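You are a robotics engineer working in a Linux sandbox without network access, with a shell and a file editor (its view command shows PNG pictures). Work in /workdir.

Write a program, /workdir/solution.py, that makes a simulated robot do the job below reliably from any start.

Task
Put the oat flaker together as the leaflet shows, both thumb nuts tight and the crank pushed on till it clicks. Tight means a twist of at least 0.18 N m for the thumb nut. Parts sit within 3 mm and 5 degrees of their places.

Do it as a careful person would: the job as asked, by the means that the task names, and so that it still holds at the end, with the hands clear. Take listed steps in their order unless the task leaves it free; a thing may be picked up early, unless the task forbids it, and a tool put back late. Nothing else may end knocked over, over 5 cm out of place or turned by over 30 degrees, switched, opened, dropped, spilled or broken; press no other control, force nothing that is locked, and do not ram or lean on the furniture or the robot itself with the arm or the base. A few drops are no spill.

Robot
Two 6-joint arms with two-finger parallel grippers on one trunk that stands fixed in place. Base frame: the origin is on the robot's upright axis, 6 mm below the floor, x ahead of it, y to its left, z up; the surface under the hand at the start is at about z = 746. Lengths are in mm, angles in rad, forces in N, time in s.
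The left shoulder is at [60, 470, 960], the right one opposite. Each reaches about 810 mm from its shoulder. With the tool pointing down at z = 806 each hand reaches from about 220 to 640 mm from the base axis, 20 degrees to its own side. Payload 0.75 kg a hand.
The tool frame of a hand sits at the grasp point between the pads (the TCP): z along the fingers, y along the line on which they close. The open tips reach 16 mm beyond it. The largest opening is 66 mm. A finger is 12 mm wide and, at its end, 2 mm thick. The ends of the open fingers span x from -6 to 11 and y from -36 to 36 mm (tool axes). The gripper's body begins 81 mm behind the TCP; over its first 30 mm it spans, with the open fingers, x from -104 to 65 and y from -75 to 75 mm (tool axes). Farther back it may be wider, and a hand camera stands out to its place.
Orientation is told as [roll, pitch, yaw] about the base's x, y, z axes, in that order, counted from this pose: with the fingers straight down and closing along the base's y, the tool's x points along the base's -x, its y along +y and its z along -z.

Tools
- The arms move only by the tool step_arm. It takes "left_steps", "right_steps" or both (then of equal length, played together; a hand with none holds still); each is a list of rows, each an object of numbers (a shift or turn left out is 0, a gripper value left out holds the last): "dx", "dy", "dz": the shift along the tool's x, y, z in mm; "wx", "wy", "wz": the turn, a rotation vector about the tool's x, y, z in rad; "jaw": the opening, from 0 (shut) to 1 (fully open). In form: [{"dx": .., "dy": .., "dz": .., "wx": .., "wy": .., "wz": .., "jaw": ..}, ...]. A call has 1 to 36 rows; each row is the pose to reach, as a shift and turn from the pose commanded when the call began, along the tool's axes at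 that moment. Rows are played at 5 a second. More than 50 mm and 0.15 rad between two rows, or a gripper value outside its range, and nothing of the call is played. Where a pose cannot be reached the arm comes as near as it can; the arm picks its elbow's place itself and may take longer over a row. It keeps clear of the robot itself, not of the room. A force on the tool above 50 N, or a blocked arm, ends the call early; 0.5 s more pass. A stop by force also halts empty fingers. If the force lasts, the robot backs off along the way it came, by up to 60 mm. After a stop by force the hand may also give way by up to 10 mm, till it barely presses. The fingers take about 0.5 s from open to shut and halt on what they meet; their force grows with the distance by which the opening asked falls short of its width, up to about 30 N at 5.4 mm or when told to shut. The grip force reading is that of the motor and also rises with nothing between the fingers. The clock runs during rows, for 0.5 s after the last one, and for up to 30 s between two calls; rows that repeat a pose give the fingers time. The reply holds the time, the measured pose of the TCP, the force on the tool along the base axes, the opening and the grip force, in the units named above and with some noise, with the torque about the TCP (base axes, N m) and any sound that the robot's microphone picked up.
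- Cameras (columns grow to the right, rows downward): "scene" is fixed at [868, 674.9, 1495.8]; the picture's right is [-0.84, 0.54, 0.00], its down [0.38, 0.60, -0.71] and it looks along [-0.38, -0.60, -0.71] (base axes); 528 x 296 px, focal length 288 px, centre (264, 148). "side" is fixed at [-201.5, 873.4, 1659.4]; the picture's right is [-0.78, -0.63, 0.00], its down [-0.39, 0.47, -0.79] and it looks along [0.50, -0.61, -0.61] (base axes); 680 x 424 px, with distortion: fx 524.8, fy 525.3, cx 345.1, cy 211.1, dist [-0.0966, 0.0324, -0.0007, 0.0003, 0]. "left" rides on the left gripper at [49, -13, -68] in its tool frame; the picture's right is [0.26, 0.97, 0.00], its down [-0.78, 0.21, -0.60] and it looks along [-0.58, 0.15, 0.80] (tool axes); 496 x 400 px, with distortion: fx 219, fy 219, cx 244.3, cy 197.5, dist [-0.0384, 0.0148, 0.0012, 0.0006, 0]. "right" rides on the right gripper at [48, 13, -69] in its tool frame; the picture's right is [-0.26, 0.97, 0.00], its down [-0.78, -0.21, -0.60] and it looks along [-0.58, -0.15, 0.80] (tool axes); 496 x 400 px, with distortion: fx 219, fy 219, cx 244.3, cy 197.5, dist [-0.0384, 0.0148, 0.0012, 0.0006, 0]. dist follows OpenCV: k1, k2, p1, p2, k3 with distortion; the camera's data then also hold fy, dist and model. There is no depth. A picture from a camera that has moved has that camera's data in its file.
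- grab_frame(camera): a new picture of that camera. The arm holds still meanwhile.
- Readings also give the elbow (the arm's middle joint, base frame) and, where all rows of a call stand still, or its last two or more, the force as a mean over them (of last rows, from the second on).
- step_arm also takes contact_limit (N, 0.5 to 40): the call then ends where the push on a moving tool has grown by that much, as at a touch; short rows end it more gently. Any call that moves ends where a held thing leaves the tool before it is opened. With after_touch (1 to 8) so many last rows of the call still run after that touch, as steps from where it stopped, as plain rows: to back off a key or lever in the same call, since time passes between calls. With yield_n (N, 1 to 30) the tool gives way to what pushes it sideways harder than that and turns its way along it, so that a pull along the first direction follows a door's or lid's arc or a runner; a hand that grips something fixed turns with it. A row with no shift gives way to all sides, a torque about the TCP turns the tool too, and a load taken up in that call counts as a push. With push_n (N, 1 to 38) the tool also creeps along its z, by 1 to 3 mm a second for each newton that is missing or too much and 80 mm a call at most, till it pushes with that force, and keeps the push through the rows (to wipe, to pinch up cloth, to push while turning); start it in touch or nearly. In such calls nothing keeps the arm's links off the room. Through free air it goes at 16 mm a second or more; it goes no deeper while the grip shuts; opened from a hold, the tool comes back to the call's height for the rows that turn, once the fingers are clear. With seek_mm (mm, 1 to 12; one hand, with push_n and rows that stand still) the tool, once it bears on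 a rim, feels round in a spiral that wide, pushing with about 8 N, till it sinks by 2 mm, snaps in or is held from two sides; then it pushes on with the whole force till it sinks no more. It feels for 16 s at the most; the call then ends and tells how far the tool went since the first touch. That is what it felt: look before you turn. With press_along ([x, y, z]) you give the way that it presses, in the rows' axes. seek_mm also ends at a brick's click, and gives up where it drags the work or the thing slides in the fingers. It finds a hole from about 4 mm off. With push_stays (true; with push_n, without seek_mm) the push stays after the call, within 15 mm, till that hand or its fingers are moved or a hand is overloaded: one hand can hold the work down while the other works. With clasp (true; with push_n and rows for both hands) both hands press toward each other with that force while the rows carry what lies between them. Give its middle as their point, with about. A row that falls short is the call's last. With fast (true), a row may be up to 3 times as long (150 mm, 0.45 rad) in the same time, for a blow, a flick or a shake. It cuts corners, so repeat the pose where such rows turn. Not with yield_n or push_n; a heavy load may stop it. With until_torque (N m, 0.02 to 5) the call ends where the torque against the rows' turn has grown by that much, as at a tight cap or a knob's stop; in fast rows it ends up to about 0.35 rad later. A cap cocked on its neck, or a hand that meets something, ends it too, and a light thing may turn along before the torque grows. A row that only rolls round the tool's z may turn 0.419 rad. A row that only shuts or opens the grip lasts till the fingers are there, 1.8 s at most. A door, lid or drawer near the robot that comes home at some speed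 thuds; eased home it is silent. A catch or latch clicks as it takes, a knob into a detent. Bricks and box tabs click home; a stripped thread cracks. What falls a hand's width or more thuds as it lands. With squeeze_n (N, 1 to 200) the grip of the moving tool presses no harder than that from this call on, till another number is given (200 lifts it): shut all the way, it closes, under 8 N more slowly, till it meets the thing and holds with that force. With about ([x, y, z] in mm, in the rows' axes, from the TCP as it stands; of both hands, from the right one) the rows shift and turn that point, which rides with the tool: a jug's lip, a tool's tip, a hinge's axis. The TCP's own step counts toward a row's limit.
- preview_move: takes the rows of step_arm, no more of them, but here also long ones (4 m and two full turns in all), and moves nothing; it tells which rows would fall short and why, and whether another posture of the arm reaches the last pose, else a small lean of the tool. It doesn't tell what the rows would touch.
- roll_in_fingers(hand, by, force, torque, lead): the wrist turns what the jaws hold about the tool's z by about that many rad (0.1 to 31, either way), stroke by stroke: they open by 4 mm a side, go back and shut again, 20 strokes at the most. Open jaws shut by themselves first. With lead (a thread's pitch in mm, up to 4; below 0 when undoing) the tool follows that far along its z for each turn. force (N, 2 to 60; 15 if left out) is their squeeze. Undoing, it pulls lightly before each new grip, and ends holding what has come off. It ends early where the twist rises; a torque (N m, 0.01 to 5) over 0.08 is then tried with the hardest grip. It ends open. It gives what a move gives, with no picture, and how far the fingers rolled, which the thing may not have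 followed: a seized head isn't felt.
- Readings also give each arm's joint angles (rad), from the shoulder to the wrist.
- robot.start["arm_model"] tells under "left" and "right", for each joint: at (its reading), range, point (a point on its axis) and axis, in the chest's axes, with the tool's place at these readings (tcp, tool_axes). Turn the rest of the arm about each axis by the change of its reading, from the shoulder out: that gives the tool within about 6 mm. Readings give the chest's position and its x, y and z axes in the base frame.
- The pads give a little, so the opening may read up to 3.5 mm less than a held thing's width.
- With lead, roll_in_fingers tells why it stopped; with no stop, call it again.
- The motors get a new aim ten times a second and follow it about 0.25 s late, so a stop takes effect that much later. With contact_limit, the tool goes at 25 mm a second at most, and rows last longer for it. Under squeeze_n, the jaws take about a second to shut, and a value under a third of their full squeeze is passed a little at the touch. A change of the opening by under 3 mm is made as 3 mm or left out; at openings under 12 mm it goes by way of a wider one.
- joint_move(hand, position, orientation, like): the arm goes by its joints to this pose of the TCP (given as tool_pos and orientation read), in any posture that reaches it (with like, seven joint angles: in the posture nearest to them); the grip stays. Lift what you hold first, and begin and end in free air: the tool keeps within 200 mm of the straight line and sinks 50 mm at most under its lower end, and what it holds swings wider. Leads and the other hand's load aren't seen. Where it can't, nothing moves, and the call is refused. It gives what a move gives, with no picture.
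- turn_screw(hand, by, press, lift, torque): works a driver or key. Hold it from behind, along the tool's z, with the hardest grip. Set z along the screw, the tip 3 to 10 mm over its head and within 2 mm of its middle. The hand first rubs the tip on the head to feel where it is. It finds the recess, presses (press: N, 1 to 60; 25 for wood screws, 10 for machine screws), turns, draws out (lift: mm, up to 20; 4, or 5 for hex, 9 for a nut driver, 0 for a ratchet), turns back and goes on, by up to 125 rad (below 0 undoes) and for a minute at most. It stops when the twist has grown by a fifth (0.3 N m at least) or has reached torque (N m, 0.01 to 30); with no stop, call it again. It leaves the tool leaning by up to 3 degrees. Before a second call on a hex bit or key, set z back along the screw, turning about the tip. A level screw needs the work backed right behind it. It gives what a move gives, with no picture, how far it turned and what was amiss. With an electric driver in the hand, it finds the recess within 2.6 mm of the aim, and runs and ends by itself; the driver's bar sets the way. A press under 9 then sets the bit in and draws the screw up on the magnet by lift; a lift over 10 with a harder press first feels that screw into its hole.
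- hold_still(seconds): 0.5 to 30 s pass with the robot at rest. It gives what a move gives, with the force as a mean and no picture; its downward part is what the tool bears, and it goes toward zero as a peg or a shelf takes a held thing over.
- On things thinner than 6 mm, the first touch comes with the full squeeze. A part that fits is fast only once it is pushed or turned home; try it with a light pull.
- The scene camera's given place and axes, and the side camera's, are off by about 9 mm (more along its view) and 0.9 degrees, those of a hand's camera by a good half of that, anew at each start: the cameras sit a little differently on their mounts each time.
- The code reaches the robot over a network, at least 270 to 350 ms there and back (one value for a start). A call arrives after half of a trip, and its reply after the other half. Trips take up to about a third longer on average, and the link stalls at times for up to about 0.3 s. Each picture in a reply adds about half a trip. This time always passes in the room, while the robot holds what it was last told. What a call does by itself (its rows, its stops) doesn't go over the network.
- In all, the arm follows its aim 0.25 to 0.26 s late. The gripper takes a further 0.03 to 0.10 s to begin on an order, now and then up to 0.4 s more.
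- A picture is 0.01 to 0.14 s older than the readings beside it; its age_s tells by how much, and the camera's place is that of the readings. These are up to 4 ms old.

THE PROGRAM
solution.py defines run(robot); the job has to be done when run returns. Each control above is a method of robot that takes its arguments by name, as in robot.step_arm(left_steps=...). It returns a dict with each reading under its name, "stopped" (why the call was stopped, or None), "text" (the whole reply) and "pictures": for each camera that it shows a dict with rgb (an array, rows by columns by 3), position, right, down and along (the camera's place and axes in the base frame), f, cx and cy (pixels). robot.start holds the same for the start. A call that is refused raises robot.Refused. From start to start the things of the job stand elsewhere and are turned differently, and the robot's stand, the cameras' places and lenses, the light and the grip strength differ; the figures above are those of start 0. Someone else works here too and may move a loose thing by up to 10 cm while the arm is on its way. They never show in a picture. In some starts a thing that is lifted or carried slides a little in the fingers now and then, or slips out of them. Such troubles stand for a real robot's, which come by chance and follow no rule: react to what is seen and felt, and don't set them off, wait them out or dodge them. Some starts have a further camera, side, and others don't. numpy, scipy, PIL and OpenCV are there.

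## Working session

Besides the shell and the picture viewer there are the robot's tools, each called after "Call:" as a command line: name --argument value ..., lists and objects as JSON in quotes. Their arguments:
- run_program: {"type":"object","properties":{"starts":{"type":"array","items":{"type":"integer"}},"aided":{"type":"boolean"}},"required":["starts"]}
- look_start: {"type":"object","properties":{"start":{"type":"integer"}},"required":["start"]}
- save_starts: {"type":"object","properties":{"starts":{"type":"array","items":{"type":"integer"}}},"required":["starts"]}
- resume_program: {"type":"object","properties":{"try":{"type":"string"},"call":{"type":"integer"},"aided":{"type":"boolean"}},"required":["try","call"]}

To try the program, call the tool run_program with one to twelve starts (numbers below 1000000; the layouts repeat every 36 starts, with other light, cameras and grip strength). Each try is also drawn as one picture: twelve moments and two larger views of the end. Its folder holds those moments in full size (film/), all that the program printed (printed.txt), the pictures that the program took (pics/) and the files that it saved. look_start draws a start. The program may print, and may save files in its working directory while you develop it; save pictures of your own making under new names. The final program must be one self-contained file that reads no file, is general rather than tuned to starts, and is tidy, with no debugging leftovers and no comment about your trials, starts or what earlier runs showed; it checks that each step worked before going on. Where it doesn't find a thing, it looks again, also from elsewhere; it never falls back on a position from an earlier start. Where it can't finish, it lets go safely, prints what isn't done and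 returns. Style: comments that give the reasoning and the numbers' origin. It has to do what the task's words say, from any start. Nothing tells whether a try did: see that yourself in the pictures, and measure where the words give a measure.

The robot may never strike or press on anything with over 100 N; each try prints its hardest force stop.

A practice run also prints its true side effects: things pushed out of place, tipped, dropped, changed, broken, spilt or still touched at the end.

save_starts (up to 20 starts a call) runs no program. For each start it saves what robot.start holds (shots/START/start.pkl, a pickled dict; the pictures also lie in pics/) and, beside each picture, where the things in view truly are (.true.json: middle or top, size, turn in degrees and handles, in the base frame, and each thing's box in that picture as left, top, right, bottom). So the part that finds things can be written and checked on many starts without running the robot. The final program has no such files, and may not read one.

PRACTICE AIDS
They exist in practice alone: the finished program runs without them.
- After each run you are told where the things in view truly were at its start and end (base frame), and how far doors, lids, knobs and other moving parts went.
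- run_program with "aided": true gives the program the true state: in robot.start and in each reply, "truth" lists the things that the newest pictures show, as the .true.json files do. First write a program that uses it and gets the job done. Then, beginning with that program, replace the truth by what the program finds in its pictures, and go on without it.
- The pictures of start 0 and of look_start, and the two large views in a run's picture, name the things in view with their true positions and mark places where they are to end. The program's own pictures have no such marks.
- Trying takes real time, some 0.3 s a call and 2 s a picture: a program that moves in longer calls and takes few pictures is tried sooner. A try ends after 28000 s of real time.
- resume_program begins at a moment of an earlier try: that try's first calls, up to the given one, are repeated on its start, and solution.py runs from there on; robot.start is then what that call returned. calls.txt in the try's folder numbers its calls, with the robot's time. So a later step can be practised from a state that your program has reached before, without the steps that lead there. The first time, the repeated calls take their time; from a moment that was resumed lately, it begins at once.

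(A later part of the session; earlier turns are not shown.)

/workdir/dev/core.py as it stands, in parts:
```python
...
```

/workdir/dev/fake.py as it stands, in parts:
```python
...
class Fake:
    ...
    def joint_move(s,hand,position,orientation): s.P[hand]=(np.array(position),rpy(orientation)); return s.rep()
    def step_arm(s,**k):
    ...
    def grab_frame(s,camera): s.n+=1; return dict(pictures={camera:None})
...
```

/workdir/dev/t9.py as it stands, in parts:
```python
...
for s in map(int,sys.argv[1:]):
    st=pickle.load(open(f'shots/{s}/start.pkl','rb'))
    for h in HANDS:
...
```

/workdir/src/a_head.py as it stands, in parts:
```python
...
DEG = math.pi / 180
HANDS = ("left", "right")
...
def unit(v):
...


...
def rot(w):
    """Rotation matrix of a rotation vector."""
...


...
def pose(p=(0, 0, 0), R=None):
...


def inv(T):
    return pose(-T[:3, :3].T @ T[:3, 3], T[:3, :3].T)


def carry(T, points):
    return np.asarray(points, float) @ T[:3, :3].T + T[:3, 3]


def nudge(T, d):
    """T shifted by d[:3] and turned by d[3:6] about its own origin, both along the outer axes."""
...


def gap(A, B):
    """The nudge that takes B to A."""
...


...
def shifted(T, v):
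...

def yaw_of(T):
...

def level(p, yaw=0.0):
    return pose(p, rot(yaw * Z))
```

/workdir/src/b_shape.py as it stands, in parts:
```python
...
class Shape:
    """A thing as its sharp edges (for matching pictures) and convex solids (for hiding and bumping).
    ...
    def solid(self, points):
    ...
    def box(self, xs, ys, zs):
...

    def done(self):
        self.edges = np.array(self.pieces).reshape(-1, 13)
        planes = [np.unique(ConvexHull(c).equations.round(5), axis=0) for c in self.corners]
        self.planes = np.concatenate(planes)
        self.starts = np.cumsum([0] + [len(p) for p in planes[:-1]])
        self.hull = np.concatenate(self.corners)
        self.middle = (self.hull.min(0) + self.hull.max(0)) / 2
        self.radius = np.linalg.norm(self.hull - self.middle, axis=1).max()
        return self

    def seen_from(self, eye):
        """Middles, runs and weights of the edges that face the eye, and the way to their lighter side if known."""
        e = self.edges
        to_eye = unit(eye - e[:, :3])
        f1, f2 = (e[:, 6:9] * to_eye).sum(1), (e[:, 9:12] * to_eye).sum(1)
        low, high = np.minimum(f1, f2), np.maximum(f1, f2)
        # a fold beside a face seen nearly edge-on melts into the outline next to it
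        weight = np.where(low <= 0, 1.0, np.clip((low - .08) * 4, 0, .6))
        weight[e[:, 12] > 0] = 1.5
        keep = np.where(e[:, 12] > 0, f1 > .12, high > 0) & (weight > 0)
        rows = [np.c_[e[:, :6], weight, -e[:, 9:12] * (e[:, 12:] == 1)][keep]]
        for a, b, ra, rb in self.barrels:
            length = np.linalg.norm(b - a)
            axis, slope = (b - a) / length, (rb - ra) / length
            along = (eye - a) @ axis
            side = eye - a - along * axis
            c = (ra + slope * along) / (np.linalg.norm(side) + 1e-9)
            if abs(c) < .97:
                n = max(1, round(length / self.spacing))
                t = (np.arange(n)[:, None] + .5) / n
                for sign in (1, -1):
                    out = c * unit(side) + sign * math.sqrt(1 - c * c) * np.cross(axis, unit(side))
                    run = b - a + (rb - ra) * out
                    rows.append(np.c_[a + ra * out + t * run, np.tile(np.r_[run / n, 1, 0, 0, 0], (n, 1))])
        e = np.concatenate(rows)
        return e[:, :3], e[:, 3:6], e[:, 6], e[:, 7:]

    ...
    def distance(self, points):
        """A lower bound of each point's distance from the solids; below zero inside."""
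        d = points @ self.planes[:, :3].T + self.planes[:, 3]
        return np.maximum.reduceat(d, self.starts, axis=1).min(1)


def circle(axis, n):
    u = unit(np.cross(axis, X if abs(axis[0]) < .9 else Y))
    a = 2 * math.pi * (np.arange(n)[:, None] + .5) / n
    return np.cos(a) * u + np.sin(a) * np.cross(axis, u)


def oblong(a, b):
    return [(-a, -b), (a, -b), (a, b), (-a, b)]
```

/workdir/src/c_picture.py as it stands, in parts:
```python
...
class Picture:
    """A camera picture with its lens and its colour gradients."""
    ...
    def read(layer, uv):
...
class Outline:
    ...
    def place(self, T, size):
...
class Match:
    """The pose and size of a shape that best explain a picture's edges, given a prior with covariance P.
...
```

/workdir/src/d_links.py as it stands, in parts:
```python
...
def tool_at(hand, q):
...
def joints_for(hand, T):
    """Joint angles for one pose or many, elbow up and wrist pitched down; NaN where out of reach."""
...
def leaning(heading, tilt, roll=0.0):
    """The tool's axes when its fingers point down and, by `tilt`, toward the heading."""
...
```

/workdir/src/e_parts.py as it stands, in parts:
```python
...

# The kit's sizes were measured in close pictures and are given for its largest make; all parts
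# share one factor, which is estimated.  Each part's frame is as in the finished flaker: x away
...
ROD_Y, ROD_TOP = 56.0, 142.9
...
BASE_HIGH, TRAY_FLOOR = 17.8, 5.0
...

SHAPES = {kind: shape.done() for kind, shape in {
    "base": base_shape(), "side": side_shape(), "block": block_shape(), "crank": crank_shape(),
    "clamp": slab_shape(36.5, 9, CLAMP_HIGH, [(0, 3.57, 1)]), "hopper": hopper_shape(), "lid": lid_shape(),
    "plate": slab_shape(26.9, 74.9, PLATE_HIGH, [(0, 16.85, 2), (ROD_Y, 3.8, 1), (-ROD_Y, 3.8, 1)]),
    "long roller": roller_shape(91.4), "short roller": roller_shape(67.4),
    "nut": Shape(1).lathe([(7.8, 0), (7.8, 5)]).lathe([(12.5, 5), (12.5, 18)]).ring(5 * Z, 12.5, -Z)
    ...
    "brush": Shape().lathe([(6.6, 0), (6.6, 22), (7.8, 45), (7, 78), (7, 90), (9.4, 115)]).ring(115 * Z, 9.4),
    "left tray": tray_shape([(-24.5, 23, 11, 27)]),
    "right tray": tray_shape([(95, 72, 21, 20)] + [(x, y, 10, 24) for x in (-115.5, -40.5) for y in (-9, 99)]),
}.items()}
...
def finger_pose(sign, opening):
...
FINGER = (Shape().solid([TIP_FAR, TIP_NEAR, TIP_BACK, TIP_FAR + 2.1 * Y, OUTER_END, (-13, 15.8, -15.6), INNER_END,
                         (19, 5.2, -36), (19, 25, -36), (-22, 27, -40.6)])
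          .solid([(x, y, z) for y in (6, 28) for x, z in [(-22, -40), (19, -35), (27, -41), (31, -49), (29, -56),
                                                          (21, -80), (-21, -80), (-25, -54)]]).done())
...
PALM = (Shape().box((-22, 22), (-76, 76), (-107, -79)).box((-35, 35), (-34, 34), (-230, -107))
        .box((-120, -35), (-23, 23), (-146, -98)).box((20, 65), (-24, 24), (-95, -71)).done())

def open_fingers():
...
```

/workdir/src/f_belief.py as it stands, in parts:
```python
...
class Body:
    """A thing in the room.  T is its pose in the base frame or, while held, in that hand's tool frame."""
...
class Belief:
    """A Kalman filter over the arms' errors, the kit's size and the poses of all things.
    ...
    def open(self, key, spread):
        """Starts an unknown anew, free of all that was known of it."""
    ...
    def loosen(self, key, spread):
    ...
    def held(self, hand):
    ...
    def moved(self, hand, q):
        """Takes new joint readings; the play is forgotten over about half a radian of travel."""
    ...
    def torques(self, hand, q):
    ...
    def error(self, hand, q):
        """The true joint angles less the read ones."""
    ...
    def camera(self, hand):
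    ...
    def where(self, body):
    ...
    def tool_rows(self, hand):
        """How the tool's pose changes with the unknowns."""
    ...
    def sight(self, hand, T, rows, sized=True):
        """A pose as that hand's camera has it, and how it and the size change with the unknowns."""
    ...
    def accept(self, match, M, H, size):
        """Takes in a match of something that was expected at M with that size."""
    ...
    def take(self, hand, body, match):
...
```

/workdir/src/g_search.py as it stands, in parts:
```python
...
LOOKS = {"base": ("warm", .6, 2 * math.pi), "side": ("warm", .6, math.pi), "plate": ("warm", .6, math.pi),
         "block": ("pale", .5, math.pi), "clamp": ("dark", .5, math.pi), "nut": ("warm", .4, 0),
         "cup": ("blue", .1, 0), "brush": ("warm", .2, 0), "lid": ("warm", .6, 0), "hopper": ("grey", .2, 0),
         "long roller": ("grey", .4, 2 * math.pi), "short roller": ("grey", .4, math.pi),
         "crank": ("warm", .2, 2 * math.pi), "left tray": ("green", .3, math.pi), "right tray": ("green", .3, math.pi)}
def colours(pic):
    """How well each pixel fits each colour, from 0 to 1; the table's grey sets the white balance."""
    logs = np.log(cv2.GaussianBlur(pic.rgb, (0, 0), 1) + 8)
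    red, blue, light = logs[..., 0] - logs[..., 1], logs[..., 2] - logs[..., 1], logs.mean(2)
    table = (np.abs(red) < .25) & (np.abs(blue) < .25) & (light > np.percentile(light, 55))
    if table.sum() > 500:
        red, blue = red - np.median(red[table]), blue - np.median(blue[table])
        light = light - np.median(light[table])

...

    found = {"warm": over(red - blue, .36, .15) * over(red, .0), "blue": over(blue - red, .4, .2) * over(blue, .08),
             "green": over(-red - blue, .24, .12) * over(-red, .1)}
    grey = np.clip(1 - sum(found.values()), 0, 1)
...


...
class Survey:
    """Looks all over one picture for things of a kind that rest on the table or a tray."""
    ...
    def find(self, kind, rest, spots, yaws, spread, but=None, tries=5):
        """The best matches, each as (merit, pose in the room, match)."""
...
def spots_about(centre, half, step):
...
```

View /workdir/dev/m.png

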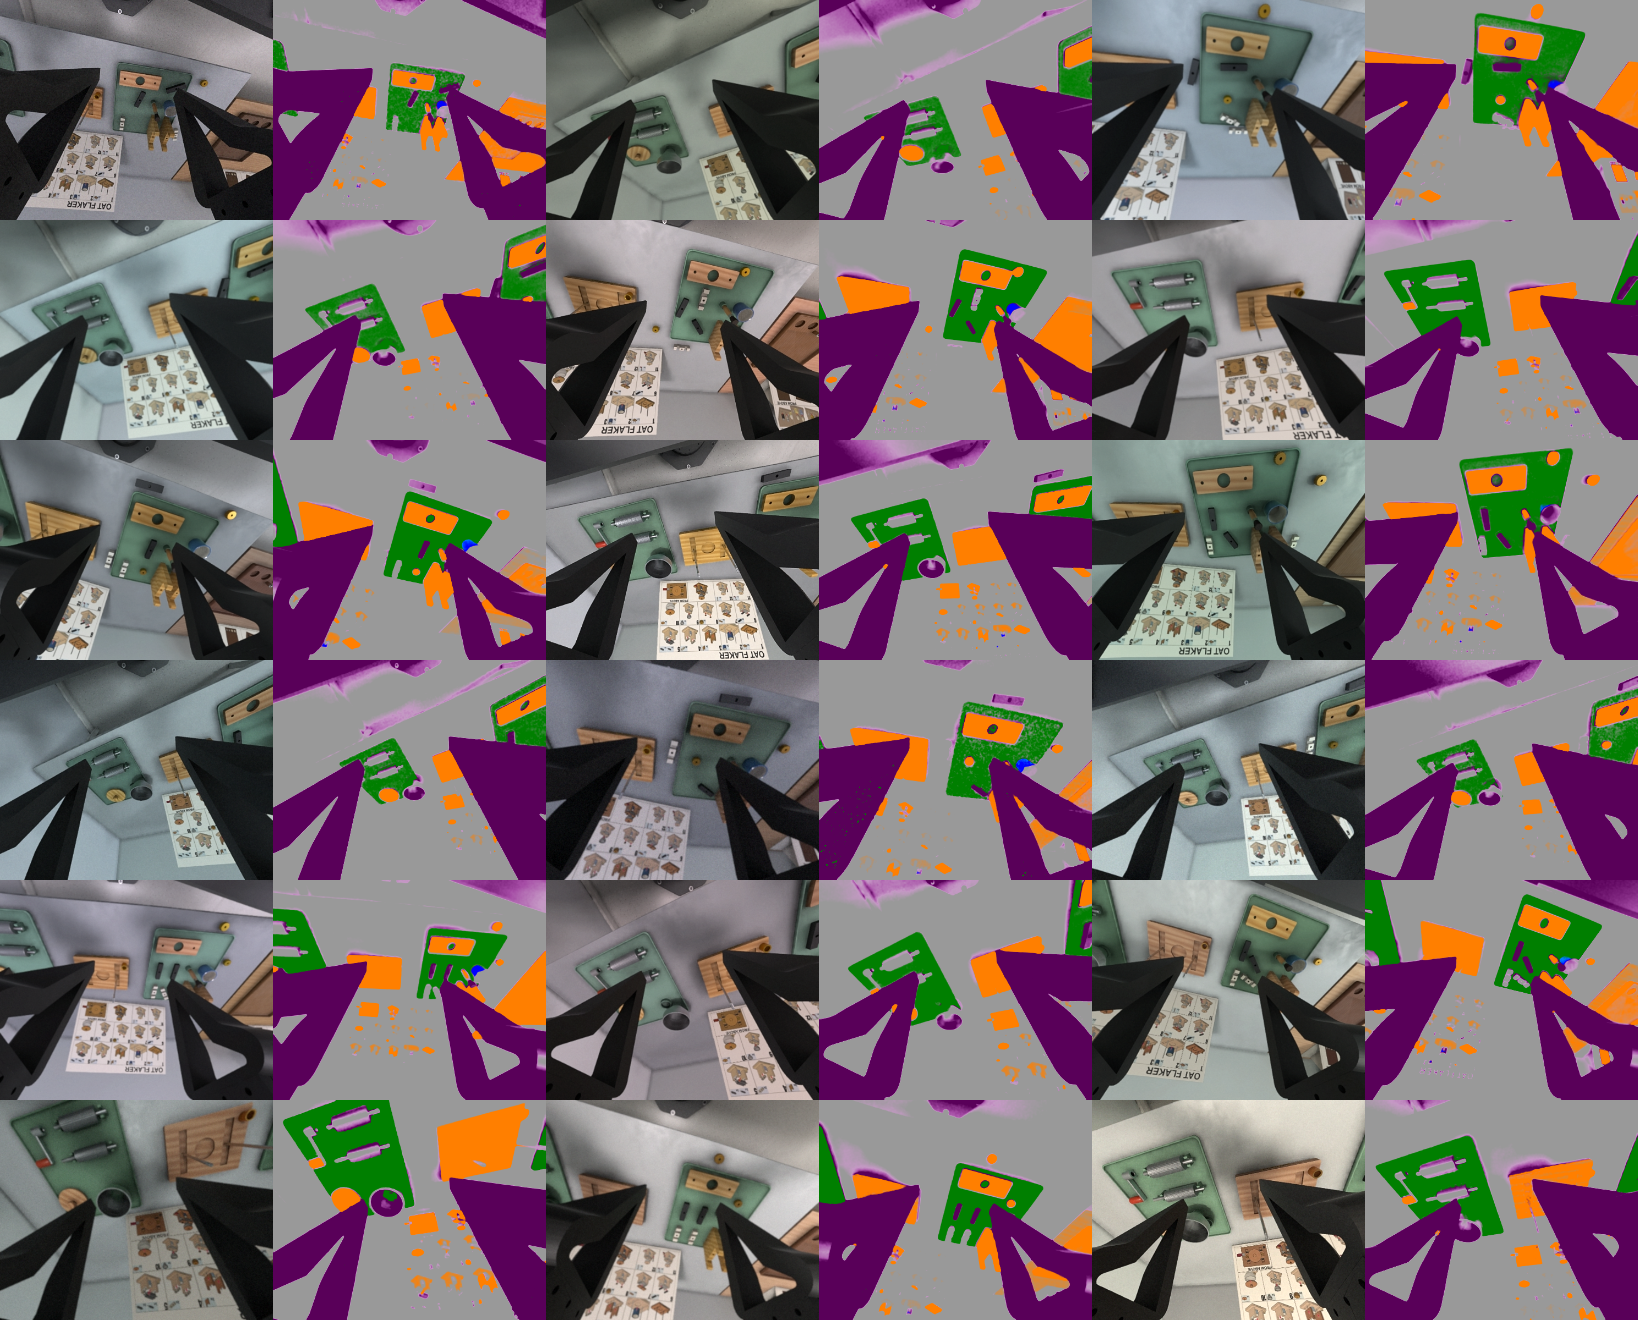

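```bash
cd /workdir; sed -i 's/"green": over(-red - blue, .24, .12) \* over(-red, .1)/"green": over(-red - blue, .2, .1) * over(-red, .09)/' src/g_search.py
python - <<'E'
s=open('/workdir/src/b_shape.py').read()
a=s.index("    def done(self):"); b=s.index("    def seen_from")
s=s[:a]+'''    def done(self, coarse=5.0):
        """Also lays points along the solids' edges: where two convex solids meet, an edge of one is in the other."""
        self.edges = np.array(self.pieces).reshape(-1, 13)
        hulls = [ConvexHull(c) for c in self.corners]
        planes = [np.unique(h.equations.round(5), axis=0) for h in hulls]
        self.planes = np.concatenate(planes)
        self.starts = np.cumsum([0] + [len(p) for p in planes[:-1]])
        self.hull = np.concatenate(self.corners)
        self.low, self.high = self.hull.min(0), self.hull.max(0)
        self.middle = (self.low + self.high) / 2
        self.radius = np.linalg.norm(self.hull - self.middle, axis=1).max()
        bones = []
        for h in hulls:
            for face, corner in itertools.product(range(len(h.simplices)), range(3)):
                other = h.neighbors[face, corner]
                if other > face and h.equations[face, :3] @ h.equations[other, :3] < .999:
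                    a, b = h.points[np.delete(h.simplices[face], corner)]
                    bones.append(np.linspace(a, b, 2 + int(np.linalg.norm(b - a) / coarse)))
        bones = np.concatenate([self.hull] + bones)
        self.bones = bones[np.unique(np.round(bones / (.5 * coarse)), axis=0, return_index=True)[1]]
        return self

'''+s[b:]
s=s.replace('''        return np.maximum.reduceat(d, self.starts, axis=1).min(1)
''','''        return np.maximum.reduceat(d, self.starts, axis=1).min(1)

    def nearest(self, points, cap):
        """The same for the nearest point of each row of points, up to `cap`."""
        near = ((points > self.low - cap) & (points < self.high + cap)).all(-1)
        d = np.full(near.shape, float(cap))
        if near.any():
            d[near] = np.minimum(self.distance(points[near]), cap)
        return d.min(-1)
''')
open('/workdir/src/b_shape.py','w').write(s)
s=open('/workdir/src/a_head.py').read()
s=s.replace('''def inv(T):
    return pose(-T[:3, :3].T @ T[:3, 3], T[:3, :3].T)


def carry(T, points):
    return np.asarray(points, float) @ T[:3, :3].T + T[:3, 3]
''','''def inv(T):
    return np.linalg.inv(T)


def carry(T, points):
    """Points taken along by a pose; with many poses, one row of points for each."""
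    return np.asarray(points, float) @ T[..., :3, :3].swapaxes(-1, -2) + (T[:3, 3] if T.ndim == 2 else T[:, None, :3, 3])
''')
s=s.replace('''def level(p, yaw=0.0):
    return pose(p, rot(yaw * Z))
''','''def level(p, yaw=0.0):
    return pose(p, rot(yaw * Z))


def between(A, B, t):
    return nudge(A, t * gap(B, A))


class Trouble(Exception):
    """A step has not worked; the message says what was seen or felt."""
''')
open('/workdir/src/a_head.py','w').write(s)
s=open('/workdir/src/e_parts.py').read()
s=s.replace(".box((20, 65), (-24, 24), (-95, -71)).done())",".box((20, 65), (-24, 24), (-95, -71)).done(10))")
s=s.replace("SHAPES = {kind: shape.done() for kind","SHAPES = {kind: shape.done(12 if \"tray\" in kind else 5) for kind")
open('/workdir/src/e_parts.py','w').write(s)
E
cat > src/h_room.py <<'E'
# ---------------------------------------------------------------- keeping clear

# Seen from the flaker's base, which stands square to the table: the table top, the wall some
# 590 mm to the right, and the leaflet, whose foot is 150 to 200 mm behind and which leans back.
FURNITURE = (Shape().box((-900, 900), (-900, 1200), (-200, -BASE_HIGH))
             .box((-900, 900), (-900, -555), (-200, 900))
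             .solid([(x, y, z) for y in (-230, 310) for x, z in ((140, -18), (250, 270), (500, 270), (500, -18))])
             .done(500))
# The robot's own deck, which overhangs the table when the robot stands close.
DECK = Shape().box((-200, 192), (-610, 610), (785, 835)).done(500)
LIMB = 38.0  # the radius of forearm and elbow


def apart(a, poses, size, b, T, other_size, cap):
    """How far shape a, in each of the poses, stays from shape b at T; at most `cap`."""
    result = np.full(len(poses), float(cap))
    near = (np.linalg.norm(carry(poses, a.middle[None] * size)[:, 0] - carry(T, b.middle * other_size), axis=1)
            < a.radius * size + b.radius * other_size + cap)
    if near.any():
        within = inv(T) @ poses[near]
        result[near] = b.nearest(carry(within, a.bones * size) / other_size, cap)
        if b not in (FURNITURE, DECK):
            result[near] = np.minimum(result[near], a.nearest(carry(inv(within), b.bones * other_size) / size, cap))
    return result


def forearm(hand, tools):
    """Points from the wrist to the elbow, for each tool pose."""
    q = joints_for(hand, tools)
    out = UPPER_ARM[0] * np.cos(q[:, 1]) + UPPER_ARM[2] * np.sin(q[:, 1])
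    up = UPPER_ARM[2] * np.cos(q[:, 1]) - UPPER_ARM[0] * np.sin(q[:, 1])
    elbow = SHOULDER[hand] + np.c_[out * np.cos(q[:, 0]), out * np.sin(q[:, 0]), up]
    wrist = tools[:, :3, 3] - HAND * tools[:, :3, 2]
    return wrist[:, None] + np.linspace(0, 1, 9)[:, None] * (elbow - wrist)[:, None]


def strain(hand, tools):
    """How awkward each tool pose is for that arm: 0 is easy, and infinity out of the question."""
    q = joints_for(hand, tools)
    room = np.minimum(q - LOWEST, HIGHEST - q)
    # At 0.2 rad the elbow is straight and at 0 the wrist is; near there small moves take large turns.
    # An upper arm that leans back puts the elbow out toward the wall.
    least = np.stack([q[..., 2] - .46, q[..., 4] - .17, room[..., 3:].min(-1) - .1, q[..., 1] + .4], -1)
    cost = (np.clip(1 - least / [.45, .35, .3, .3], 0, None) ** 2 * [2, 1.5, 1, 1]).sum(-1) + .1 * q[..., 3] ** 2
    return np.where((least > 0).all(-1), cost, np.inf)


class Room:
    """Tells how much room a hand and its load have."""

    def __init__(self, belief):
        self.belief = belief
        self.base = None
        self.unseen = True  # until the trays are surveyed, all below the rods' tips counts as taken

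    def hand_shapes(self, opening):
        return [(FINGER, finger_pose(sign, opening), 1) for sign in (1, -1)] + [(PALM, np.eye(4), 1)]

    def things(self, but=()):
        """Each thing that stands in the room, as shape, pose and size."""
        belief = self.belief
        found = [(b.shape, b.T, belief.size) for b in belief.bodies if b not in but and not b.hand]
        if self.base:
            T = self.base.T
            found.append((FURNITURE, shifted(T, BASE_HIGH * (1 - belief.size) * Z), 1))
        return found + [(DECK, np.eye(4), 1)]

    def clearance(self, hand, tools, opening, load=None, but=(), cap=20):
        """The least gap for each tool pose; `load` is a shape with its pose in the tool frame."""
        belief, tools = self.belief, np.reshape(tools, (-1, 4, 4))
        other = HANDS[1 - HANDS.index(hand)]
        there = belief.tool(other)
        movers = self.hand_shapes(opening) + ([(*load, belief.size)] if load else [])
        things = self.things(but)
        # the other hand's place is less sure than that of the things, and it sways
        neighbours = [(shape, there @ T, size) for shape, T, size in self.hand_shapes(belief.jaws[other])]
        least = np.full(len(tools), float(cap))
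        for shape, T, size in movers:
            for thing in things:
                least = np.minimum(least, apart(shape, tools @ T, size, *thing, cap))
            for thing in neighbours:
                least = np.minimum(least, apart(shape, tools @ T, size, *thing, cap + 15) - 15)
        own, others = forearm(hand, tools), forearm(other, there[None])[0]
        palms = carry(tools, PALM.bones[::5])
        for a, b, thick in ((own, others, 2 * LIMB), (palms, others, LIMB), (own, carry(there, PALM.bones[::5]), LIMB)):
            least = np.minimum(least, np.linalg.norm(a[:, :, None] - b, axis=-1).min((1, 2)) - thick - 20)
        for shape, T, size in things:
            least = np.minimum(least, shape.nearest(carry(inv(T), own) / size, LIMB + cap) - LIMB)
        if self.unseen and self.base:
            lowest = np.minimum(palms[..., 2].min(1), carry(tools, [(0, 36, 16), (0, -36, 16)])[..., 2].min(1))
            least = np.minimum(least, lowest - self.base.T[2, 3] - ROD_TOP - 10)
        return np.nan_to_num(least, nan=-99)

    def free(self, shape, T, but=(), cap=20):
        """The gap about a part at T, lifted a little off what it stands on."""
        return min(apart(shape, shifted(T, 3 * Z)[None], self.belief.size, *thing, cap)[0]
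                   for thing in self.things(but) if thing[0] is not FURNITURE)


E
cat > src/i_arm.py <<'E'
# ---------------------------------------------------------------- moving and looking

class Arm:
    """One arm with its camera.  It is told true poses and works out what to command.

    Rows count from the commanded pose, so that is tracked in `aim`, as joint angles.  A joint
    rests off its aim by its sag under weight, and trails it by its friction, which grows with
    the load; both are made up for, and what is left is learnt for each way of turning.
    """

    SAG = np.array([0, 2.85, 3.3, 8, 5, 0]) / 1000  # rad for each N m
    DRAG = np.array([4.2, 3, 1.5, 3.5, 2, 8]) / 1000
    DRAG_PER_TORQUE = np.array([0, 1.5, 2.2, 5, 5, 0]) / 1000
    TRUST = np.array([.5, .6, .5, .2, .2, .15])  # the wrist's joints stop at random within 4 mrad

    def __init__(self, robot, belief, room, hand):
        self.robot, self.belief, self.room, self.hand = robot, belief, room, hand
        self.aim, self.sure, self.learnt = None, False, np.zeros((2, 6))
        self.opening = 66.0  # as asked for; the belief has it as read

    @property
    def tool(self):
        return self.belief.tool(self.hand)

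    @property
    def load(self):
        return self.belief.held(self.hand)

    @property
    def width(self):
        return self.belief.jaws[self.hand]

    @property
    def joints(self):
        q = self.belief.q[self.hand]
        return q + self.belief.error(self.hand, q)

    def note(self, reply):
        for hand, sign in zip(HANDS, (-1, 1)):
            angles = np.array(reply[hand + "_joint angles"])
            self.belief.moved(hand, np.delete(angles, 2) * [sign, 1, 1, sign, 1, sign])
            self.belief.jaws[hand] = reply[hand + "_gripper_width"]
        return reply

    def jump(self, q):
        """Goes to these joint readings with a joint move, after which the commanded pose is known exactly."""
        T, sign = tool_at(self.hand, q), -1 if self.hand == "left" else 1
        reply = self.robot.joint_move(
            hand=self.hand, position=T[:3, 3].tolist(), like=np.insert(q * [sign, 1, 1, sign, 1, sign], 2, 0).tolist(),
            orientation=Rotation.from_matrix(T[:3, :3] @ FINGERS_DOWN).as_euler("xyz").tolist())
        self.aim, self.sure = q.copy(), True
        self.note(reply)

    def aims_for(self, path):
        """The aims that take the joints along a path of true angles, and the way each turns last."""
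        hand, before, aims = self.hand, self.belief.q[self.hand], []
        for i, true in enumerate(path):
            q = true - self.belief.error(hand, true)
            torque = self.belief.torques(hand, true)
            drag = self.DRAG + self.DRAG_PER_TORQUE * np.abs(torque)
            low, high = -self.SAG * torque - drag + self.learnt[0], -self.SAG * torque + drag + self.learnt[1]
            if i == 0:
                way = np.clip(2 * (self.aim - before - low) / np.maximum(high - low, .002) - 1, -1, 1)
            way = np.clip(way + (q - before) / .0015, -1, 1)
            aims.append(q + low + (high - low) * (way + 1) / 2)
            before = q
        return aims, way

    def send(self, aims, **options):
        """Plays aims as rows; steps that are too long for a row are split."""
        poses, before = [], self.aim
        for aim in aims:
            step = gap(tool_at(self.hand, aim), tool_at(self.hand, before))
            parts = max(1, math.ceil(np.linalg.norm(step[:3]) / 47), math.ceil(np.linalg.norm(step[3:]) / .14))
            poses += [before + (aim - before) * (i + 1) / parts for i in range(parts)]
            before = aim
        for first in range(0, len(poses), 36):
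            back = inv(tool_at(self.hand, self.aim))
            steps = [gap(back @ tool_at(self.hand, q), np.eye(4)) for q in poses[first:first + 36]]
            rows = [dict(zip(("dx", "dy", "dz", "wx", "wy", "wz"), s.tolist()), jaw=self.opening / 66) for s in steps]
            reply = self.note(self.robot.step_arm(**{self.hand + "_steps": rows}, **options))
            self.aim = poses[first:first + 36][-1]
            if reply["stopped"] or "out of reach" in reply["text"]:
                self.aim, self.sure = self.belief.q[self.hand].copy(), False
                raise Trouble(f"the {self.hand} arm stopped: {reply['stopped'] or 'out of reach'}")
        return reply

    def follow(self, path, speed, free=True, rest=0):
        """Goes along true joint angles at about `speed` mm a row, easing in and out."""
        path = np.array([self.joints] + list(path))
        tools = [tool_at(self.hand, q) for q in path]
        steps = np.array([gap(b, a) for a, b in zip(tools, tools[1:])])
        rows = np.maximum.reduce([np.linalg.norm(steps[:, :3], axis=1) / speed,
                                  np.linalg.norm(steps[:, 3:], axis=1) / min(.13, speed / 150),
                                  np.abs(np.diff(path, axis=0)).max(1) / .2]) + 1e-6
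        along = np.r_[0, np.cumsum(rows)]
        count = math.ceil(along[-1] + min(2, along[-1]))
        pace = np.minimum(np.minimum(np.arange(count) + 1, count - np.arange(count)) / 3, 1)
        marks = np.cumsum(pace) / pace.sum() * along[-1]
        aims, way = self.aims_for(np.stack([np.interp(marks, along, column) for column in path.T], 1))
        self.send(aims + aims[-1:] * rest)
        if free and self.sure:
            miss = np.clip(path[-1] - self.joints, -.008, .008) * self.TRUST
            self.learnt = np.clip(self.learnt + miss * np.array([way < -.9, way > .9]), -.02, .02)

    def line(self, A, B):
        """Joint angles along a straight way, or None where the arm can't follow it."""
        d = gap(B, A)
        count = 2 + int(np.linalg.norm(d[:3]) / 12 + np.linalg.norm(d[3:]) / .08)
        path = joints_for(self.hand, [nudge(A, d * t) for t in np.linspace(0, 1, count)])
        fine = (path > LOWEST + [0, 0, .33, .03, 0, .03]).all() and (path < HIGHEST - .03).all()
        return path if fine and np.abs(np.diff(path, axis=0)).max() < .5 else None

    def slide(self, T, speed=12, free=True, rest=0):
        """Goes straight to a true pose."""
        path = self.line(self.tool, T)
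        if path is None:
            raise Trouble(f"the {self.hand} arm can't go straight there")
        self.follow(path[1:], speed, free, rest)

    def raised(self, T, height):
        """T higher up, drawn in toward the shoulder if the arm would be too near its full length."""
        T = shifted(T, height * Z)
        wrist = T[:3, 3] - HAND * T[:3, 2] - SHOULDER[self.hand]
        level_reach = math.sqrt(max(598 ** 2 - wrist[2] ** 2, 1))
        return shifted(T, -unit(wrist * [1, 1, 0]) * max(0, np.hypot(*wrist[:2]) - level_reach))

    def gaps(self, path, cap=20):
        load = self.load and (self.load.shape, self.load.T)
        opening = self.width if load else max(self.width, self.opening)
        return self.room.clearance(self.hand, [tool_at(self.hand, q) for q in path], opening, load, cap=cap)

    def route(self, T):
        """The lowest way up, across and down to T that keeps 20 mm clear, or else the clearest."""
        start, best = self.tool, (-np.inf, None)
        ends = np.minimum(self.gaps([self.joints, joints_for(self.hand, T)]), 20)
        for lift in (0, 30, 60, 100, 150, 200, 260):
            top = max(start[2, 3], T[2, 3]) + lift if lift > 30 else -np.inf
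            up, down = (self.line(E, self.raised(E, max(lift, top - E[2, 3]) if lift < 150 else top - E[2, 3] - 60))
                        for E in (start, T))
            if up is None or down is None:
                continue
            count = 2 + int(np.abs((up[-1] - down[-1]) * [650, 600, 500, 200, 220, 120]).sum() / 25)
            path = np.r_[up[1:], np.linspace(up[-1], down[-1], count)[1:-1], down[::-1]]
            # near its ends the way need be no clearer than the ends are
            places = np.array([tool_at(self.hand, q)[:3, 3] for q in path])
            wanted = np.minimum.reduce([np.full(len(path), 20.0)] + [
                end - 1 + .15 * np.linalg.norm(places - E[:3, 3], axis=1) for end, E in zip(ends, (start, T))])
            spare = (self.gaps(path) - wanted).min()
            if spare >= 0:
                return path
            if spare > best[0]:
                best = spare, path
        if best[0] < -10:
            raise Trouble(f"the {self.hand} arm finds no clear way")
        return best[1]

    def travel(self, T):
        path = self.route(T)
        self.follow(path, 28 if self.load else 42, rest=1)
        if not self.sure and self.gaps([self.joints], 30)[0] >= 30:
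            self.jump(self.aim)

    def grip(self, opening, **options):
        """Sets the opening and waits for the fingers."""
        self.opening = float(np.clip(opening, 0, 66))
        self.send([self.aim] * 3, **options)

    def look(self):
        pic = Picture(self.robot.grab_frame(camera=self.hand)["pictures"][self.hand])
        # the picture's own pose is the finest reading of the joints
        q = joints_for(self.hand, pic.told @ inv(MOUNT[self.hand]))
        if np.abs(q - self.belief.q[self.hand]).max() < .02:
            self.belief.moved(self.hand, q)
        return pic

    def facing(self, point, R, distance, above=25 * DEG):
        """The tool pose with axes R whose camera has the point `above` its axis, clear of the fingers."""
        ray = MOUNT[self.hand][:3, :3] @ [0, -math.sin(above), math.cos(above)]
        return pose(point - R @ (MOUNT[self.hand][:3, 3] + distance * ray), R)

    def heading(self, point):
        return math.atan2(*(point - SHOULDER[self.hand])[1::-1])

    def view(self, point, distance, turn=0.0, tilt=None, roll=0.0):
        """Goes where the camera sees the point, as nearly as may be from the side and distance asked."""
        options = []
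        for swing, lean, far in itertools.product((0, -.3, .3, -.6, .6, -1, 1), np.arange(-20, 71, 15) * DEG,
                                                  (1, 1.15, 1.35, 1.6, 2, 2.5)):
            T = self.facing(point, leaning(self.heading(point) + turn + swing, lean, roll), distance * far)
            options.append((abs(swing) + 1.5 * abs(lean - (tilt or 0)) + 3 * (far - 1), T))
        costs = np.array([c for c, _ in options]) + .5 * strain(self.hand, [T for _, T in options])
        for i in np.argsort(costs)[:80]:
            if np.isfinite(costs[i]) and self.gaps([joints_for(self.hand, options[i][1])], 25)[0] >= 25:
                try:
                    return self.travel(options[i][1])
                except Trouble:
                    if not self.sure:
                        raise
        raise Trouble(f"the {self.hand} camera finds no place to look from")

    def rest_pose(self):
        return pose(SHOULDER[self.hand] * [0, .8, 0] + [340, 0, 1070], leaning(0, 0))

    def park(self):
        if np.linalg.norm(gap(self.tool, self.rest_pose())[:3]) > 30:
            self.travel(self.rest_pose())


E
cat > src/j_scout.py <<'E'
# ---------------------------------------------------------------- seeing the work

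KIT = {"left tray": {"side": 2, "plate": 1, "cup": 1, "brush": 1, "clamp": 2, "block": 2, "nut": 2},
       "right tray": {"lid": 1, "hopper": 1, "long roller": 1, "short roller": 1, "crank": 1}}
# How a loose part rests: rollers lie 21 mm up in cradles, the crank lies on its hub and handle.
RESTS = {"long roller": [pose(21 * Z)], "short roller": [pose(21 * Z)], "crank": [pose(10.8 * Z, rot(-math.pi / 2 * Y))]}


class Scout:
    """Finds the base, the trays and the parts, and keeps the belief about them fresh."""

    def __init__(self, belief, room, arms):
        self.belief, self.room, self.arms = belief, room, arms
        self.trays, self.seated = {}, dict.fromkeys(HANDS, 0)

    @property
    def base(self):
        return self.room.base

    @property
    def table(self):
        return self.base.T[2, 3] - BASE_HIGH * self.belief.size

    def on_base(self, point):
        return carry(self.base.T, np.multiply(point, self.belief.size))

    def of_kind(self, kind):
        return [body for body in self.belief.bodies if body.kind == kind]

    def check_seat(self, arm, pic):
        """The open fingers in the picture tell how the camera sits on the hand."""
        belief, hand = self.belief, arm.hand
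        if self.seated[hand] < 3 and arm.width > 65.5:
            M, H = belief.sight(hand, arm.tool, belief.tool_rows(hand), sized=False)
            match = Match(pic, open_fingers(), M, 1.0, H @ belief.P @ H.T + belief.FLOOR / 4, tries=8)
            if match.share > .6 and match.surprise < 5:
                belief.accept(match, M, H, 1.0)
                self.seated[hand] += 1

    def refresh(self, arm, pic, body, least=.45, extra=None):
        """Takes in a body if the picture shows it about where it is expected; gives the match or None."""
        match = self.belief.match(arm.hand, pic, body, extra)
        if match.share < least or match.length < 45 or match.surprise > 5.5:
            return None
        if extra is not None:
            self.belief.loosen(body, extra)
        self.belief.take(arm.hand, body, match)
        return match

    def glance(self, arm):
        """A picture, with the camera's place checked against the base."""
        pic = arm.look()
        self.check_seat(arm, pic)
        self.refresh(arm, pic, self.base)
        return pic

    def find_base(self):
        arm, belief = self.arms["right"], self.belief
        for x, y in ((380, -80), (420, -10), (330, -190), (300, -60), (450, -150)):
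            arm.travel(pose((x, y, 1070), leaning(.3, 20 * DEG)))
            pic = arm.look()
            self.check_seat(arm, pic)
            # the table is at about 746, give or take the robot's stand and the uncorrected arm
            spots = spots_about(pose((490, -60, 760)), (200, 240), 8)
            found = Survey(belief, "right", pic).find("base", np.eye(4), spots, np.arange(-24, 25, 6) * DEG,
                                                      (12, 12, 20, .05, .05, .06), tries=6)
            if found and found[0][0] > .45 and found[0][2].paint > .6:
                T, match = found[0][1:]
                self.room.base = belief.add(Body("base", level(T[:3, 3], yaw_of(T))), (40, 40, 30, .0005, .0005, .15))
                belief.take("right", self.base, match)
                return
        raise Trouble("the base is not to be seen")

    def calibrate(self, arm):
        """Views of the base from several sides tell the joints' zero errors apart from the base's place."""
        inward, good = 1 if arm.hand == "right" else -1, 0
        for turn, tilt, roll in ((0, 25, 0), (.7, 5, 0), (-.8, 35, 0), (-.2, 55, 1.3), (.3, 45, -1), (-.4, 15, .5),
                                 (0, 40, 0), (.5, 25, 0)):
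            arm.view(self.on_base((0, 0, 40)), 215, turn * inward, tilt * DEG, roll * inward)
            pic = arm.look()
            self.check_seat(arm, pic)
            match = self.belief.match(arm.hand, pic, self.base, tries=4 if good > 1 else 12)
            if match.share > .52 and match.seen > .5:
                self.belief.take(arm.hand, self.base, match)
                good += 1
            if good >= 5:
                return
        if good < 3:
            raise Trouble(f"the {arm.hand} camera can't make out the base")

    def floor_under(self, points):
        """The height of the tray's floor or the table under each point."""
        height = np.full(len(points), self.table)
        for tray in self.trays.values():
            inside = (np.abs(carry(inv(tray.T), points)[:, :2]) < np.array([165, 140]) * self.belief.size).all(1)
            height[inside] += TRAY_FLOOR * self.belief.size
        return height

    def find_tray(self, arm):
        """Each tray stands beside the base on its arm's side, within some 8 degrees of square."""
        belief, kind, side = self.belief, arm.hand + " tray", 1 if arm.hand == "left" else -1
        for ahead, out, turn in ((-30, 300, 0), (-100, 250, .5), (30, 350, -.5), (-30, 300, .9)):
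            centre = self.on_base((ahead, side * out, -BASE_HIGH))
            arm.view(centre, 400, yaw_of(self.base.T) - arm.heading(centre) + turn, 5 * DEG)
            pic = self.glance(arm)
            spots = spots_about(level(self.on_base((-30, side * 310, -BASE_HIGH)), yaw_of(self.base.T)), (90, 90), 7)
            found = Survey(belief, arm.hand, pic).find(kind, np.eye(4), spots, yaw_of(self.base.T)
                                                       + np.arange(-15, 16, 3) * DEG, (8, 8, 4, .012, .012, .03))
            if found and found[0][2].share > .45 and found[0][2].seen > .35:
                T = found[0][1]
                self.trays[kind] = belief.add(Body(kind, level((*T[:2, 3], self.table), yaw_of(T))),
                                              (3, 3, 1, .002, .002, .015))
                return pic
        raise Trouble(f"the {kind} is not to be seen")

    def scan(self, arm, pic, wanted, centre, half):
        """Searches a picture for parts, `wanted` giving how many of each kind there are in all."""
        belief, survey = self.belief, Survey(self.belief, arm.hand, pic)
        spots = spots_about(centre, half, 4)
        spots[:, 2] = self.floor_under(spots)
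        local = carry(inv(self.base.T), spots)
        spots = spots[(local[:, 0] > -240) & (FURNITURE.distance(local * [1, 1, 0]) > -60)
                      & (self.base.shape.distance(local * [1, 1, 0] - 5 * Z) > 0)]
        for kind, count in wanted.items():
            _, least, period = LOOKS[kind]
            step = min(15 * DEG, 8 / SHAPES[kind].radius)
            lean = .15 if kind in ("nut", "cup", "brush") else .05
            for rest in RESTS.get(kind, [np.eye(4)]):
                rest = pose(rest[:3, 3] * belief.size, rest[:3, :3])
                while len(self.of_kind(kind)) < count:
                    found = survey.find(kind, rest, spots, np.arange(0, period or step, step),
                                        (4, 4, 3, lean, lean, .12 if period else 1e-4))
                    found = [f for f in found if f[0] > .5 and f[2].paint > least and f[2].surprise < 5
                             and self.room.free(SHAPES[kind], f[1], self.trays.values()) > -4]
                    if not found:
                        break
                    body = belief.add(Body(kind, found[0][1]), (6, 6, 3, lean, lean, .15))
                    belief.take(arm.hand, body, found[0][2])

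    def missing(self, wanted):
        return [kind for kind, count in wanted.items() if len(self.of_kind(kind)) < count]

    def survey(self, arm):
        """Looks over a tray and the table about it till all its parts are found."""
        self.find_tray(arm)
        tray, wanted = self.trays[arm.hand + " tray"], KIT[arm.hand + " tray"]
        side = 1 if arm.hand == "left" else -1
        for i, (ahead, out, turn) in enumerate(((-90, 0, 0), (50, -20, 0), (0, 150, .5), (0, -130, -.5), (130, 80, .4),
                                                (-170, 80, -.4), (130, -90, -.6), (-150, -120, .5), (0, 0, 1))):
            if i >= 2 and not self.missing(wanted):
                return
            centre = carry(tray.T, (ahead, side * out, 0))
            arm.view(centre, 270, yaw_of(tray.T) - arm.heading(centre) + side * turn, -5 * DEG)
            pic = self.glance(arm)
            for body in self.belief.bodies:
                if body.kind in wanted or body is tray:
                    self.refresh(arm, pic, body)
            self.scan(arm, pic, wanted, tray.T, (260, 260))
        if self.missing(wanted):
            print("Not found so far:", ", ".join(self.missing(wanted)))


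E
cat > src/z_run.py <<'E'
class Job:
    def __init__(self, robot):
        self.belief = Belief()
        self.room = Room(self.belief)
        self.arms = {hand: Arm(robot, self.belief, self.room, hand) for hand in HANDS}
        self.scout = Scout(self.belief, self.room, self.arms)
        self.arms["left"].note(robot.start)

    def prepare(self):
        for arm in self.arms.values():
            arm.jump(joints_for(arm.hand, arm.rest_pose()))
        self.scout.find_base()
        for hand in ("right", "left"):
            self.scout.calibrate(self.arms[hand])
            self.scout.survey(self.arms[hand])
            self.arms[hand].park()
        self.room.unseen = False


def run(robot):
    Job(robot).prepare()
E
cat > dev/hooks.py <<'E'
# ======== development hooks (not part of the final program)
import pickle as _pk, time as _tm, traceback as _tb, sys as _sys, io as _io, os as _os
np.set_printoptions(precision=2,suppress=True,linewidth=200)
_NS=globals(); _S=dict(n=0,pics=0,t=0,job=None,log=None,shots=[],cpu=_tm.process_time())
def LOG(*a):
    if _S['log'] is None: _S['log']=open('log.txt','w')
    _S['log'].write('%4d %6.1f '%(_S['n'],_S['t'])+' '.join(('%.2f'%x if isinstance(x,float) else str(x)) for x in a)+'\n'); _S['log'].flush()
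class _P(_pk.Pickler):
    def persistent_id(s,o):
        if isinstance(o,type) and _NS.get(o.__name__) is o: return ('c',o.__name__)
        if isinstance(o,Shape):
            for k,v in SHAPES.items():
                if v is o: return ('s',k)
        if isinstance(o,_Spy) or type(o).__name__ in('Robot','Fake'): return ('r',0)
class _U(_pk.Unpickler):
    def persistent_load(s,p): return _NS[p[1]] if p[0]=='c' else SHAPES[p[1]] if p[0]=='s' else _S.get('robot')
def _dumps(o): f=_io.BytesIO(); _P(f).dump(o); return f.getvalue()
def _loads(b): return _U(_io.BytesIO(b)).load()
class _Spy:
    def __init__(s,r): s._r=r; s.start=r.start; s.Refused=r.Refused
    def __getattr__(s,name):
        def call(**k):
            try: r=getattr(s._r,name)(**k)
            except s.Refused as e: LOG('REFUSED',name,e); raise
            finally: _S['n']+=1
            _S['t']=r.get('time_s',_S['t']); _S['last']=r if name!='grab_frame' else _S.get('last')
            if name=='grab_frame': _S['raw']=r['pictures'][k['camera']]; _S['truth']=r.get('truth')
            odd=[l for l in r.get('text','').split('\n') if l and not l.startswith(('time_s','left_','right_','chest','stops so far','left joints allow','right joints allow'))]
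            if odd and name!='grab_frame': LOG('TEXT',name,' | '.join(odd))
            return r
        return call
def _wrap(cls,name,before=None,after=None):
    f=getattr(cls,name)
    def g(*a,**k):
        if before: before(*a,**k)
        r=f(*a,**k)
        if after: after(r,*a,**k)
        return r
    setattr(cls,name,g)
def _looked(pic,arm):
    pic.n=_S['pics']; _S['pics']+=1; LOG('PIC',pic.n,arm.hand)
    _os.makedirs('shots',exist_ok=True); _pk.dump(dict(raw=_S['raw'],hand=arm.hand,job=_dumps(_S['job']),n=_S['n']),open('shots/%03d.pkl'%pic.n,'wb'))
_wrap(Arm,'look',after=_looked)
def _matched(m,B,h,pic,body,*a,**k):
    if m.share>0:
        C=B.camera(h); d=gap(C@m.T,B.where(body))
        LOG('  match',body.kind+('*' if body.hand else ''),'share %.2f len %d seen %.2f sur %.1f'%(m.share,m.length,m.seen,m.surprise),d[:3],d[3:]/DEG)
_wrap(Belief,'match',after=_matched)
_wrap(Survey,'find',after=lambda r,s,kind,*a,**k: r and LOG('  find',kind,' ; '.join('%.2f s%.2f p%.2f u%.1f %s'%(f[0],f[2].share,f[2].paint,f[2].surprise,np.round(f[1][:3,3]).astype(int)) for f in r[:3])))
def _followed(r,arm,path,speed,*a,**k):
    d=gap(arm.tool,tool_at(arm.hand,path[-1])); LOG('  move',arm.hand,'v%d'%speed,'to',np.round(arm.tool[:3,3],1),'err',np.round(d[:3],1),np.round(d[3:]/DEG,1),'w %.1f'%arm.width,'F',_S['last'][arm.hand+'_ft_force'])
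_wrap(Arm,'follow',after=_followed)
def _report(job):
    B=job.belief; LOG('size',B.size)
    for h in HANDS: LOG(h,'zero',B['zero',h]*1e3,'give',B['give',h]*1e3,'seat',B['seat',h]*[1,1,1,1e3,1e3,1e3],'learnt',np.round(job.arms[h].learnt.ravel()*1e3))
    for b in B.bodies: T=B.where(b); LOG('BODY',b.kind,np.round(carry(T,b.shape.middle*B.size),1),'yaw %.0f tilt %.1f'%(yaw_of(T)/DEG,math.acos(min(1,T[2,2]))/DEG),'fitted' if b.fitted else '')
def _check(name): _os.makedirs('cp',exist_ok=True); _pk.dump(dict(job=_dumps(_S['job']),n=_S['n']),open('cp/%04d.pkl'%_S['n'],'wb')); LOG('CHECKPOINT',name,'cpu %.0f'%(_tm.process_time()-_S['cpu']))
_wrap(Job,'__init__',before=lambda job,robot: _S.update(job=job))
_wrap(Job,'prepare',after=lambda r,job: (_report(job),_check('prepared')))
_run=run
def run(robot):
    _S['robot']=spy=_Spy(robot)
    try:
        if 'RESUME' in _NS:
            cp=_pk.load(open(RESUME,'rb')); _S['n']=cp['n']; _S['job']=job=_loads(cp['job']); _S['last']=robot.start; resumed(job)
        else: _run(spy)
    except Exception: LOG(_tb.format_exc()); print(_tb.format_exc()[-700:])
    finally:
        if _S['job']: _report(_S['job']); _check('end')
E
cat > dev/mk.sh <<'E'
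#!/bin/bash
# usage: mk.sh [extra.py ...]  -> solution.py with dev hooks
cd /workdir; cat src/*.py dev/hooks.py "$@" > solution.py; python -m py_compile solution.py
E
chmod +x dev/mk.sh; dev/mk.sh
cat > dev/t10.py <<'E'
from core import *
for s in map(int,sys.argv[1:]):
    st=pickle.load(open(f'shots/{s}/start.pkl','rb')); job=Job(type('R',(),dict(start=st))); 
    for h in HANDS:
        t=time.time(); p=Picture(st['pictures'][h]); a=job.arms[h]; job.scout.check_seat(a,p); t1=time.time()
        spots = spots_about(pose((490, -60, 760)), (200, 240), 8)
        f=Survey(job.belief,h,p).find("base", np.eye(4), spots, np.arange(-24, 25, 6) * DEG,(12, 12, 20, .05, .05, .06), tries=6)
        print(s,h,job.scout.seated[h],job.belief['seat',h]*[1,1,1,1e3,1e3,1e3],'%.1f %.1f'%(t1-t,time.time()-t1),[('%.2f %.2f %.2f'%(x[0],x[2].share,x[2].paint),np.round(x[1][:3,3])) for x in f[:2]])
E
OMP_NUM_THREADS=1 python dev/t10.py 18 8 0 1 2 3 4 5 6 7
```

```text
18 left 1 [-4.46  3.19  3.16 -7.32 -0.26  0.52] 0.1 0.1 []
18 right 1 [-0.94 -3.59  2.08 -2.72 -7.34  0.95] 0.1 0.2 []
8 left 1 [  0.14   1.22  -4.34  -3.28 -12.04   0.  ] 0.1 0.1 []
8 right 1 [-2.37  0.91  9.14 -5.26 -0.05  4.49] 0.1 0.3 [('0.31 0.31 0.46', array([541., -84., 756.])), ('0.31 0.31 0.44', array([537., -85., 762.]))]
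0 left 1 [-4.69 -3.53 -7.01 -3.54 -3.21  1.93] 0.1 0.2 []
0 right 1 [ 2.04  6.15  2.75 -0.82 -6.19 -1.22] 0.1 0.1 []
1 left 1 [-8.46  2.8  -3.66 -2.44  3.27 14.41] 0.1 0.1 []
1 right 1 [-4.17  3.58  5.98 -5.97 -2.01 -2.54] 0.1 0.3 []
2 left 1 [-3.33 -1.49 -2.62  6.04 -3.28 11.47] 0.1 0.2 [('0.54 0.72 0.94', array([ 437., -124.,  752.])), ('0.53 0.72 0.95', array([ 436., -123.,  755.]))]
2 right 1 [ 3.88  0.5   5.33 -4.16  4.7   4.96] 0.1 0.3 [('0.70 0.70 0.96', array([ 429., -147.,  754.])), ('0.70 0.70 0.96', array([ 425., -151.,  763.]))]
3 left 1 [ 2.53 -5.89 -0.86 -0.26 -0.81  0.05] 0.1 0.3 [('0.47 0.72 1.00', array([ 503., -113.,  755.])), ('0.47 0.72 1.00', array([ 505., -115.,  751.]))]
3 right 1 [ 0.44 -0.71  0.44 -0.85 -0.64 -1.38] 0.1 0.3 [('0.56 0.69 0.99', array([ 513., -125.,  745.])), ('0.56 0.68 0.99', array([ 507., -127.,  755.]))]
4 left 1 [-3.45 -4.41  2.14 -4.28 -0.71  2.63] 0.1 0.3 [('0.50 0.75 0.98', array([ 471., -164.,  766.])), ('0.49 0.74 0.98', array([ 473., -165.,  762.]))]
4 right 1 [-0.02 -9.49  7.86 -9.41 -2.35  4.86] 0.1 0.3 [('0.50 0.68 0.92', array([ 494., -138.,  770.])), ('0.50 0.68 0.92', array([ 494., -137.,  769.]))]
5 left 1 [ 6.41 -5.49 -2.55 -1.81  3.35  5.41] 0.1 0.2 [('0.38 0.74 1.00', array([495., -38., 767.])), ('0.37 0.74 1.00', array([496., -39., 765.]))]
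5 right 1 [-3.14  3.19  0.13 -5.9  -1.64  1.66] 0.1 0.3 [('0.63 0.69 0.98', array([506., -65., 767.])), ('0.63 0.69 0.98', array([503., -65., 770.]))]
6 left 1 [-2.81  0.86  5.05 -3.91  1.87  6.83] 0.1 0.0 []
6 right 1 [ 6.   -4.02  4.11 -0.57  3.03  2.25] 0.1 0.3 [('0.39 0.66 0.97', array([565., -98., 761.]))]
7 left 1 [ -0.65  -2.07  -1.02 -11.07   5.93  -2.09] 0.1 0.3 [('0.59 0.72 1.00', array([484.,  41., 765.])), ('0.59 0.72 1.00', array([486.,  40., 760.]))]
7 right 1 [  5.01   0.23  -3.97  -5.66 -10.57   2.56] 0.1 0.3 [('0.52 0.69 0.99', array([461.,   1., 767.])), ('0.52 0.68 0.99', array([469.,   4., 755.]))]
```

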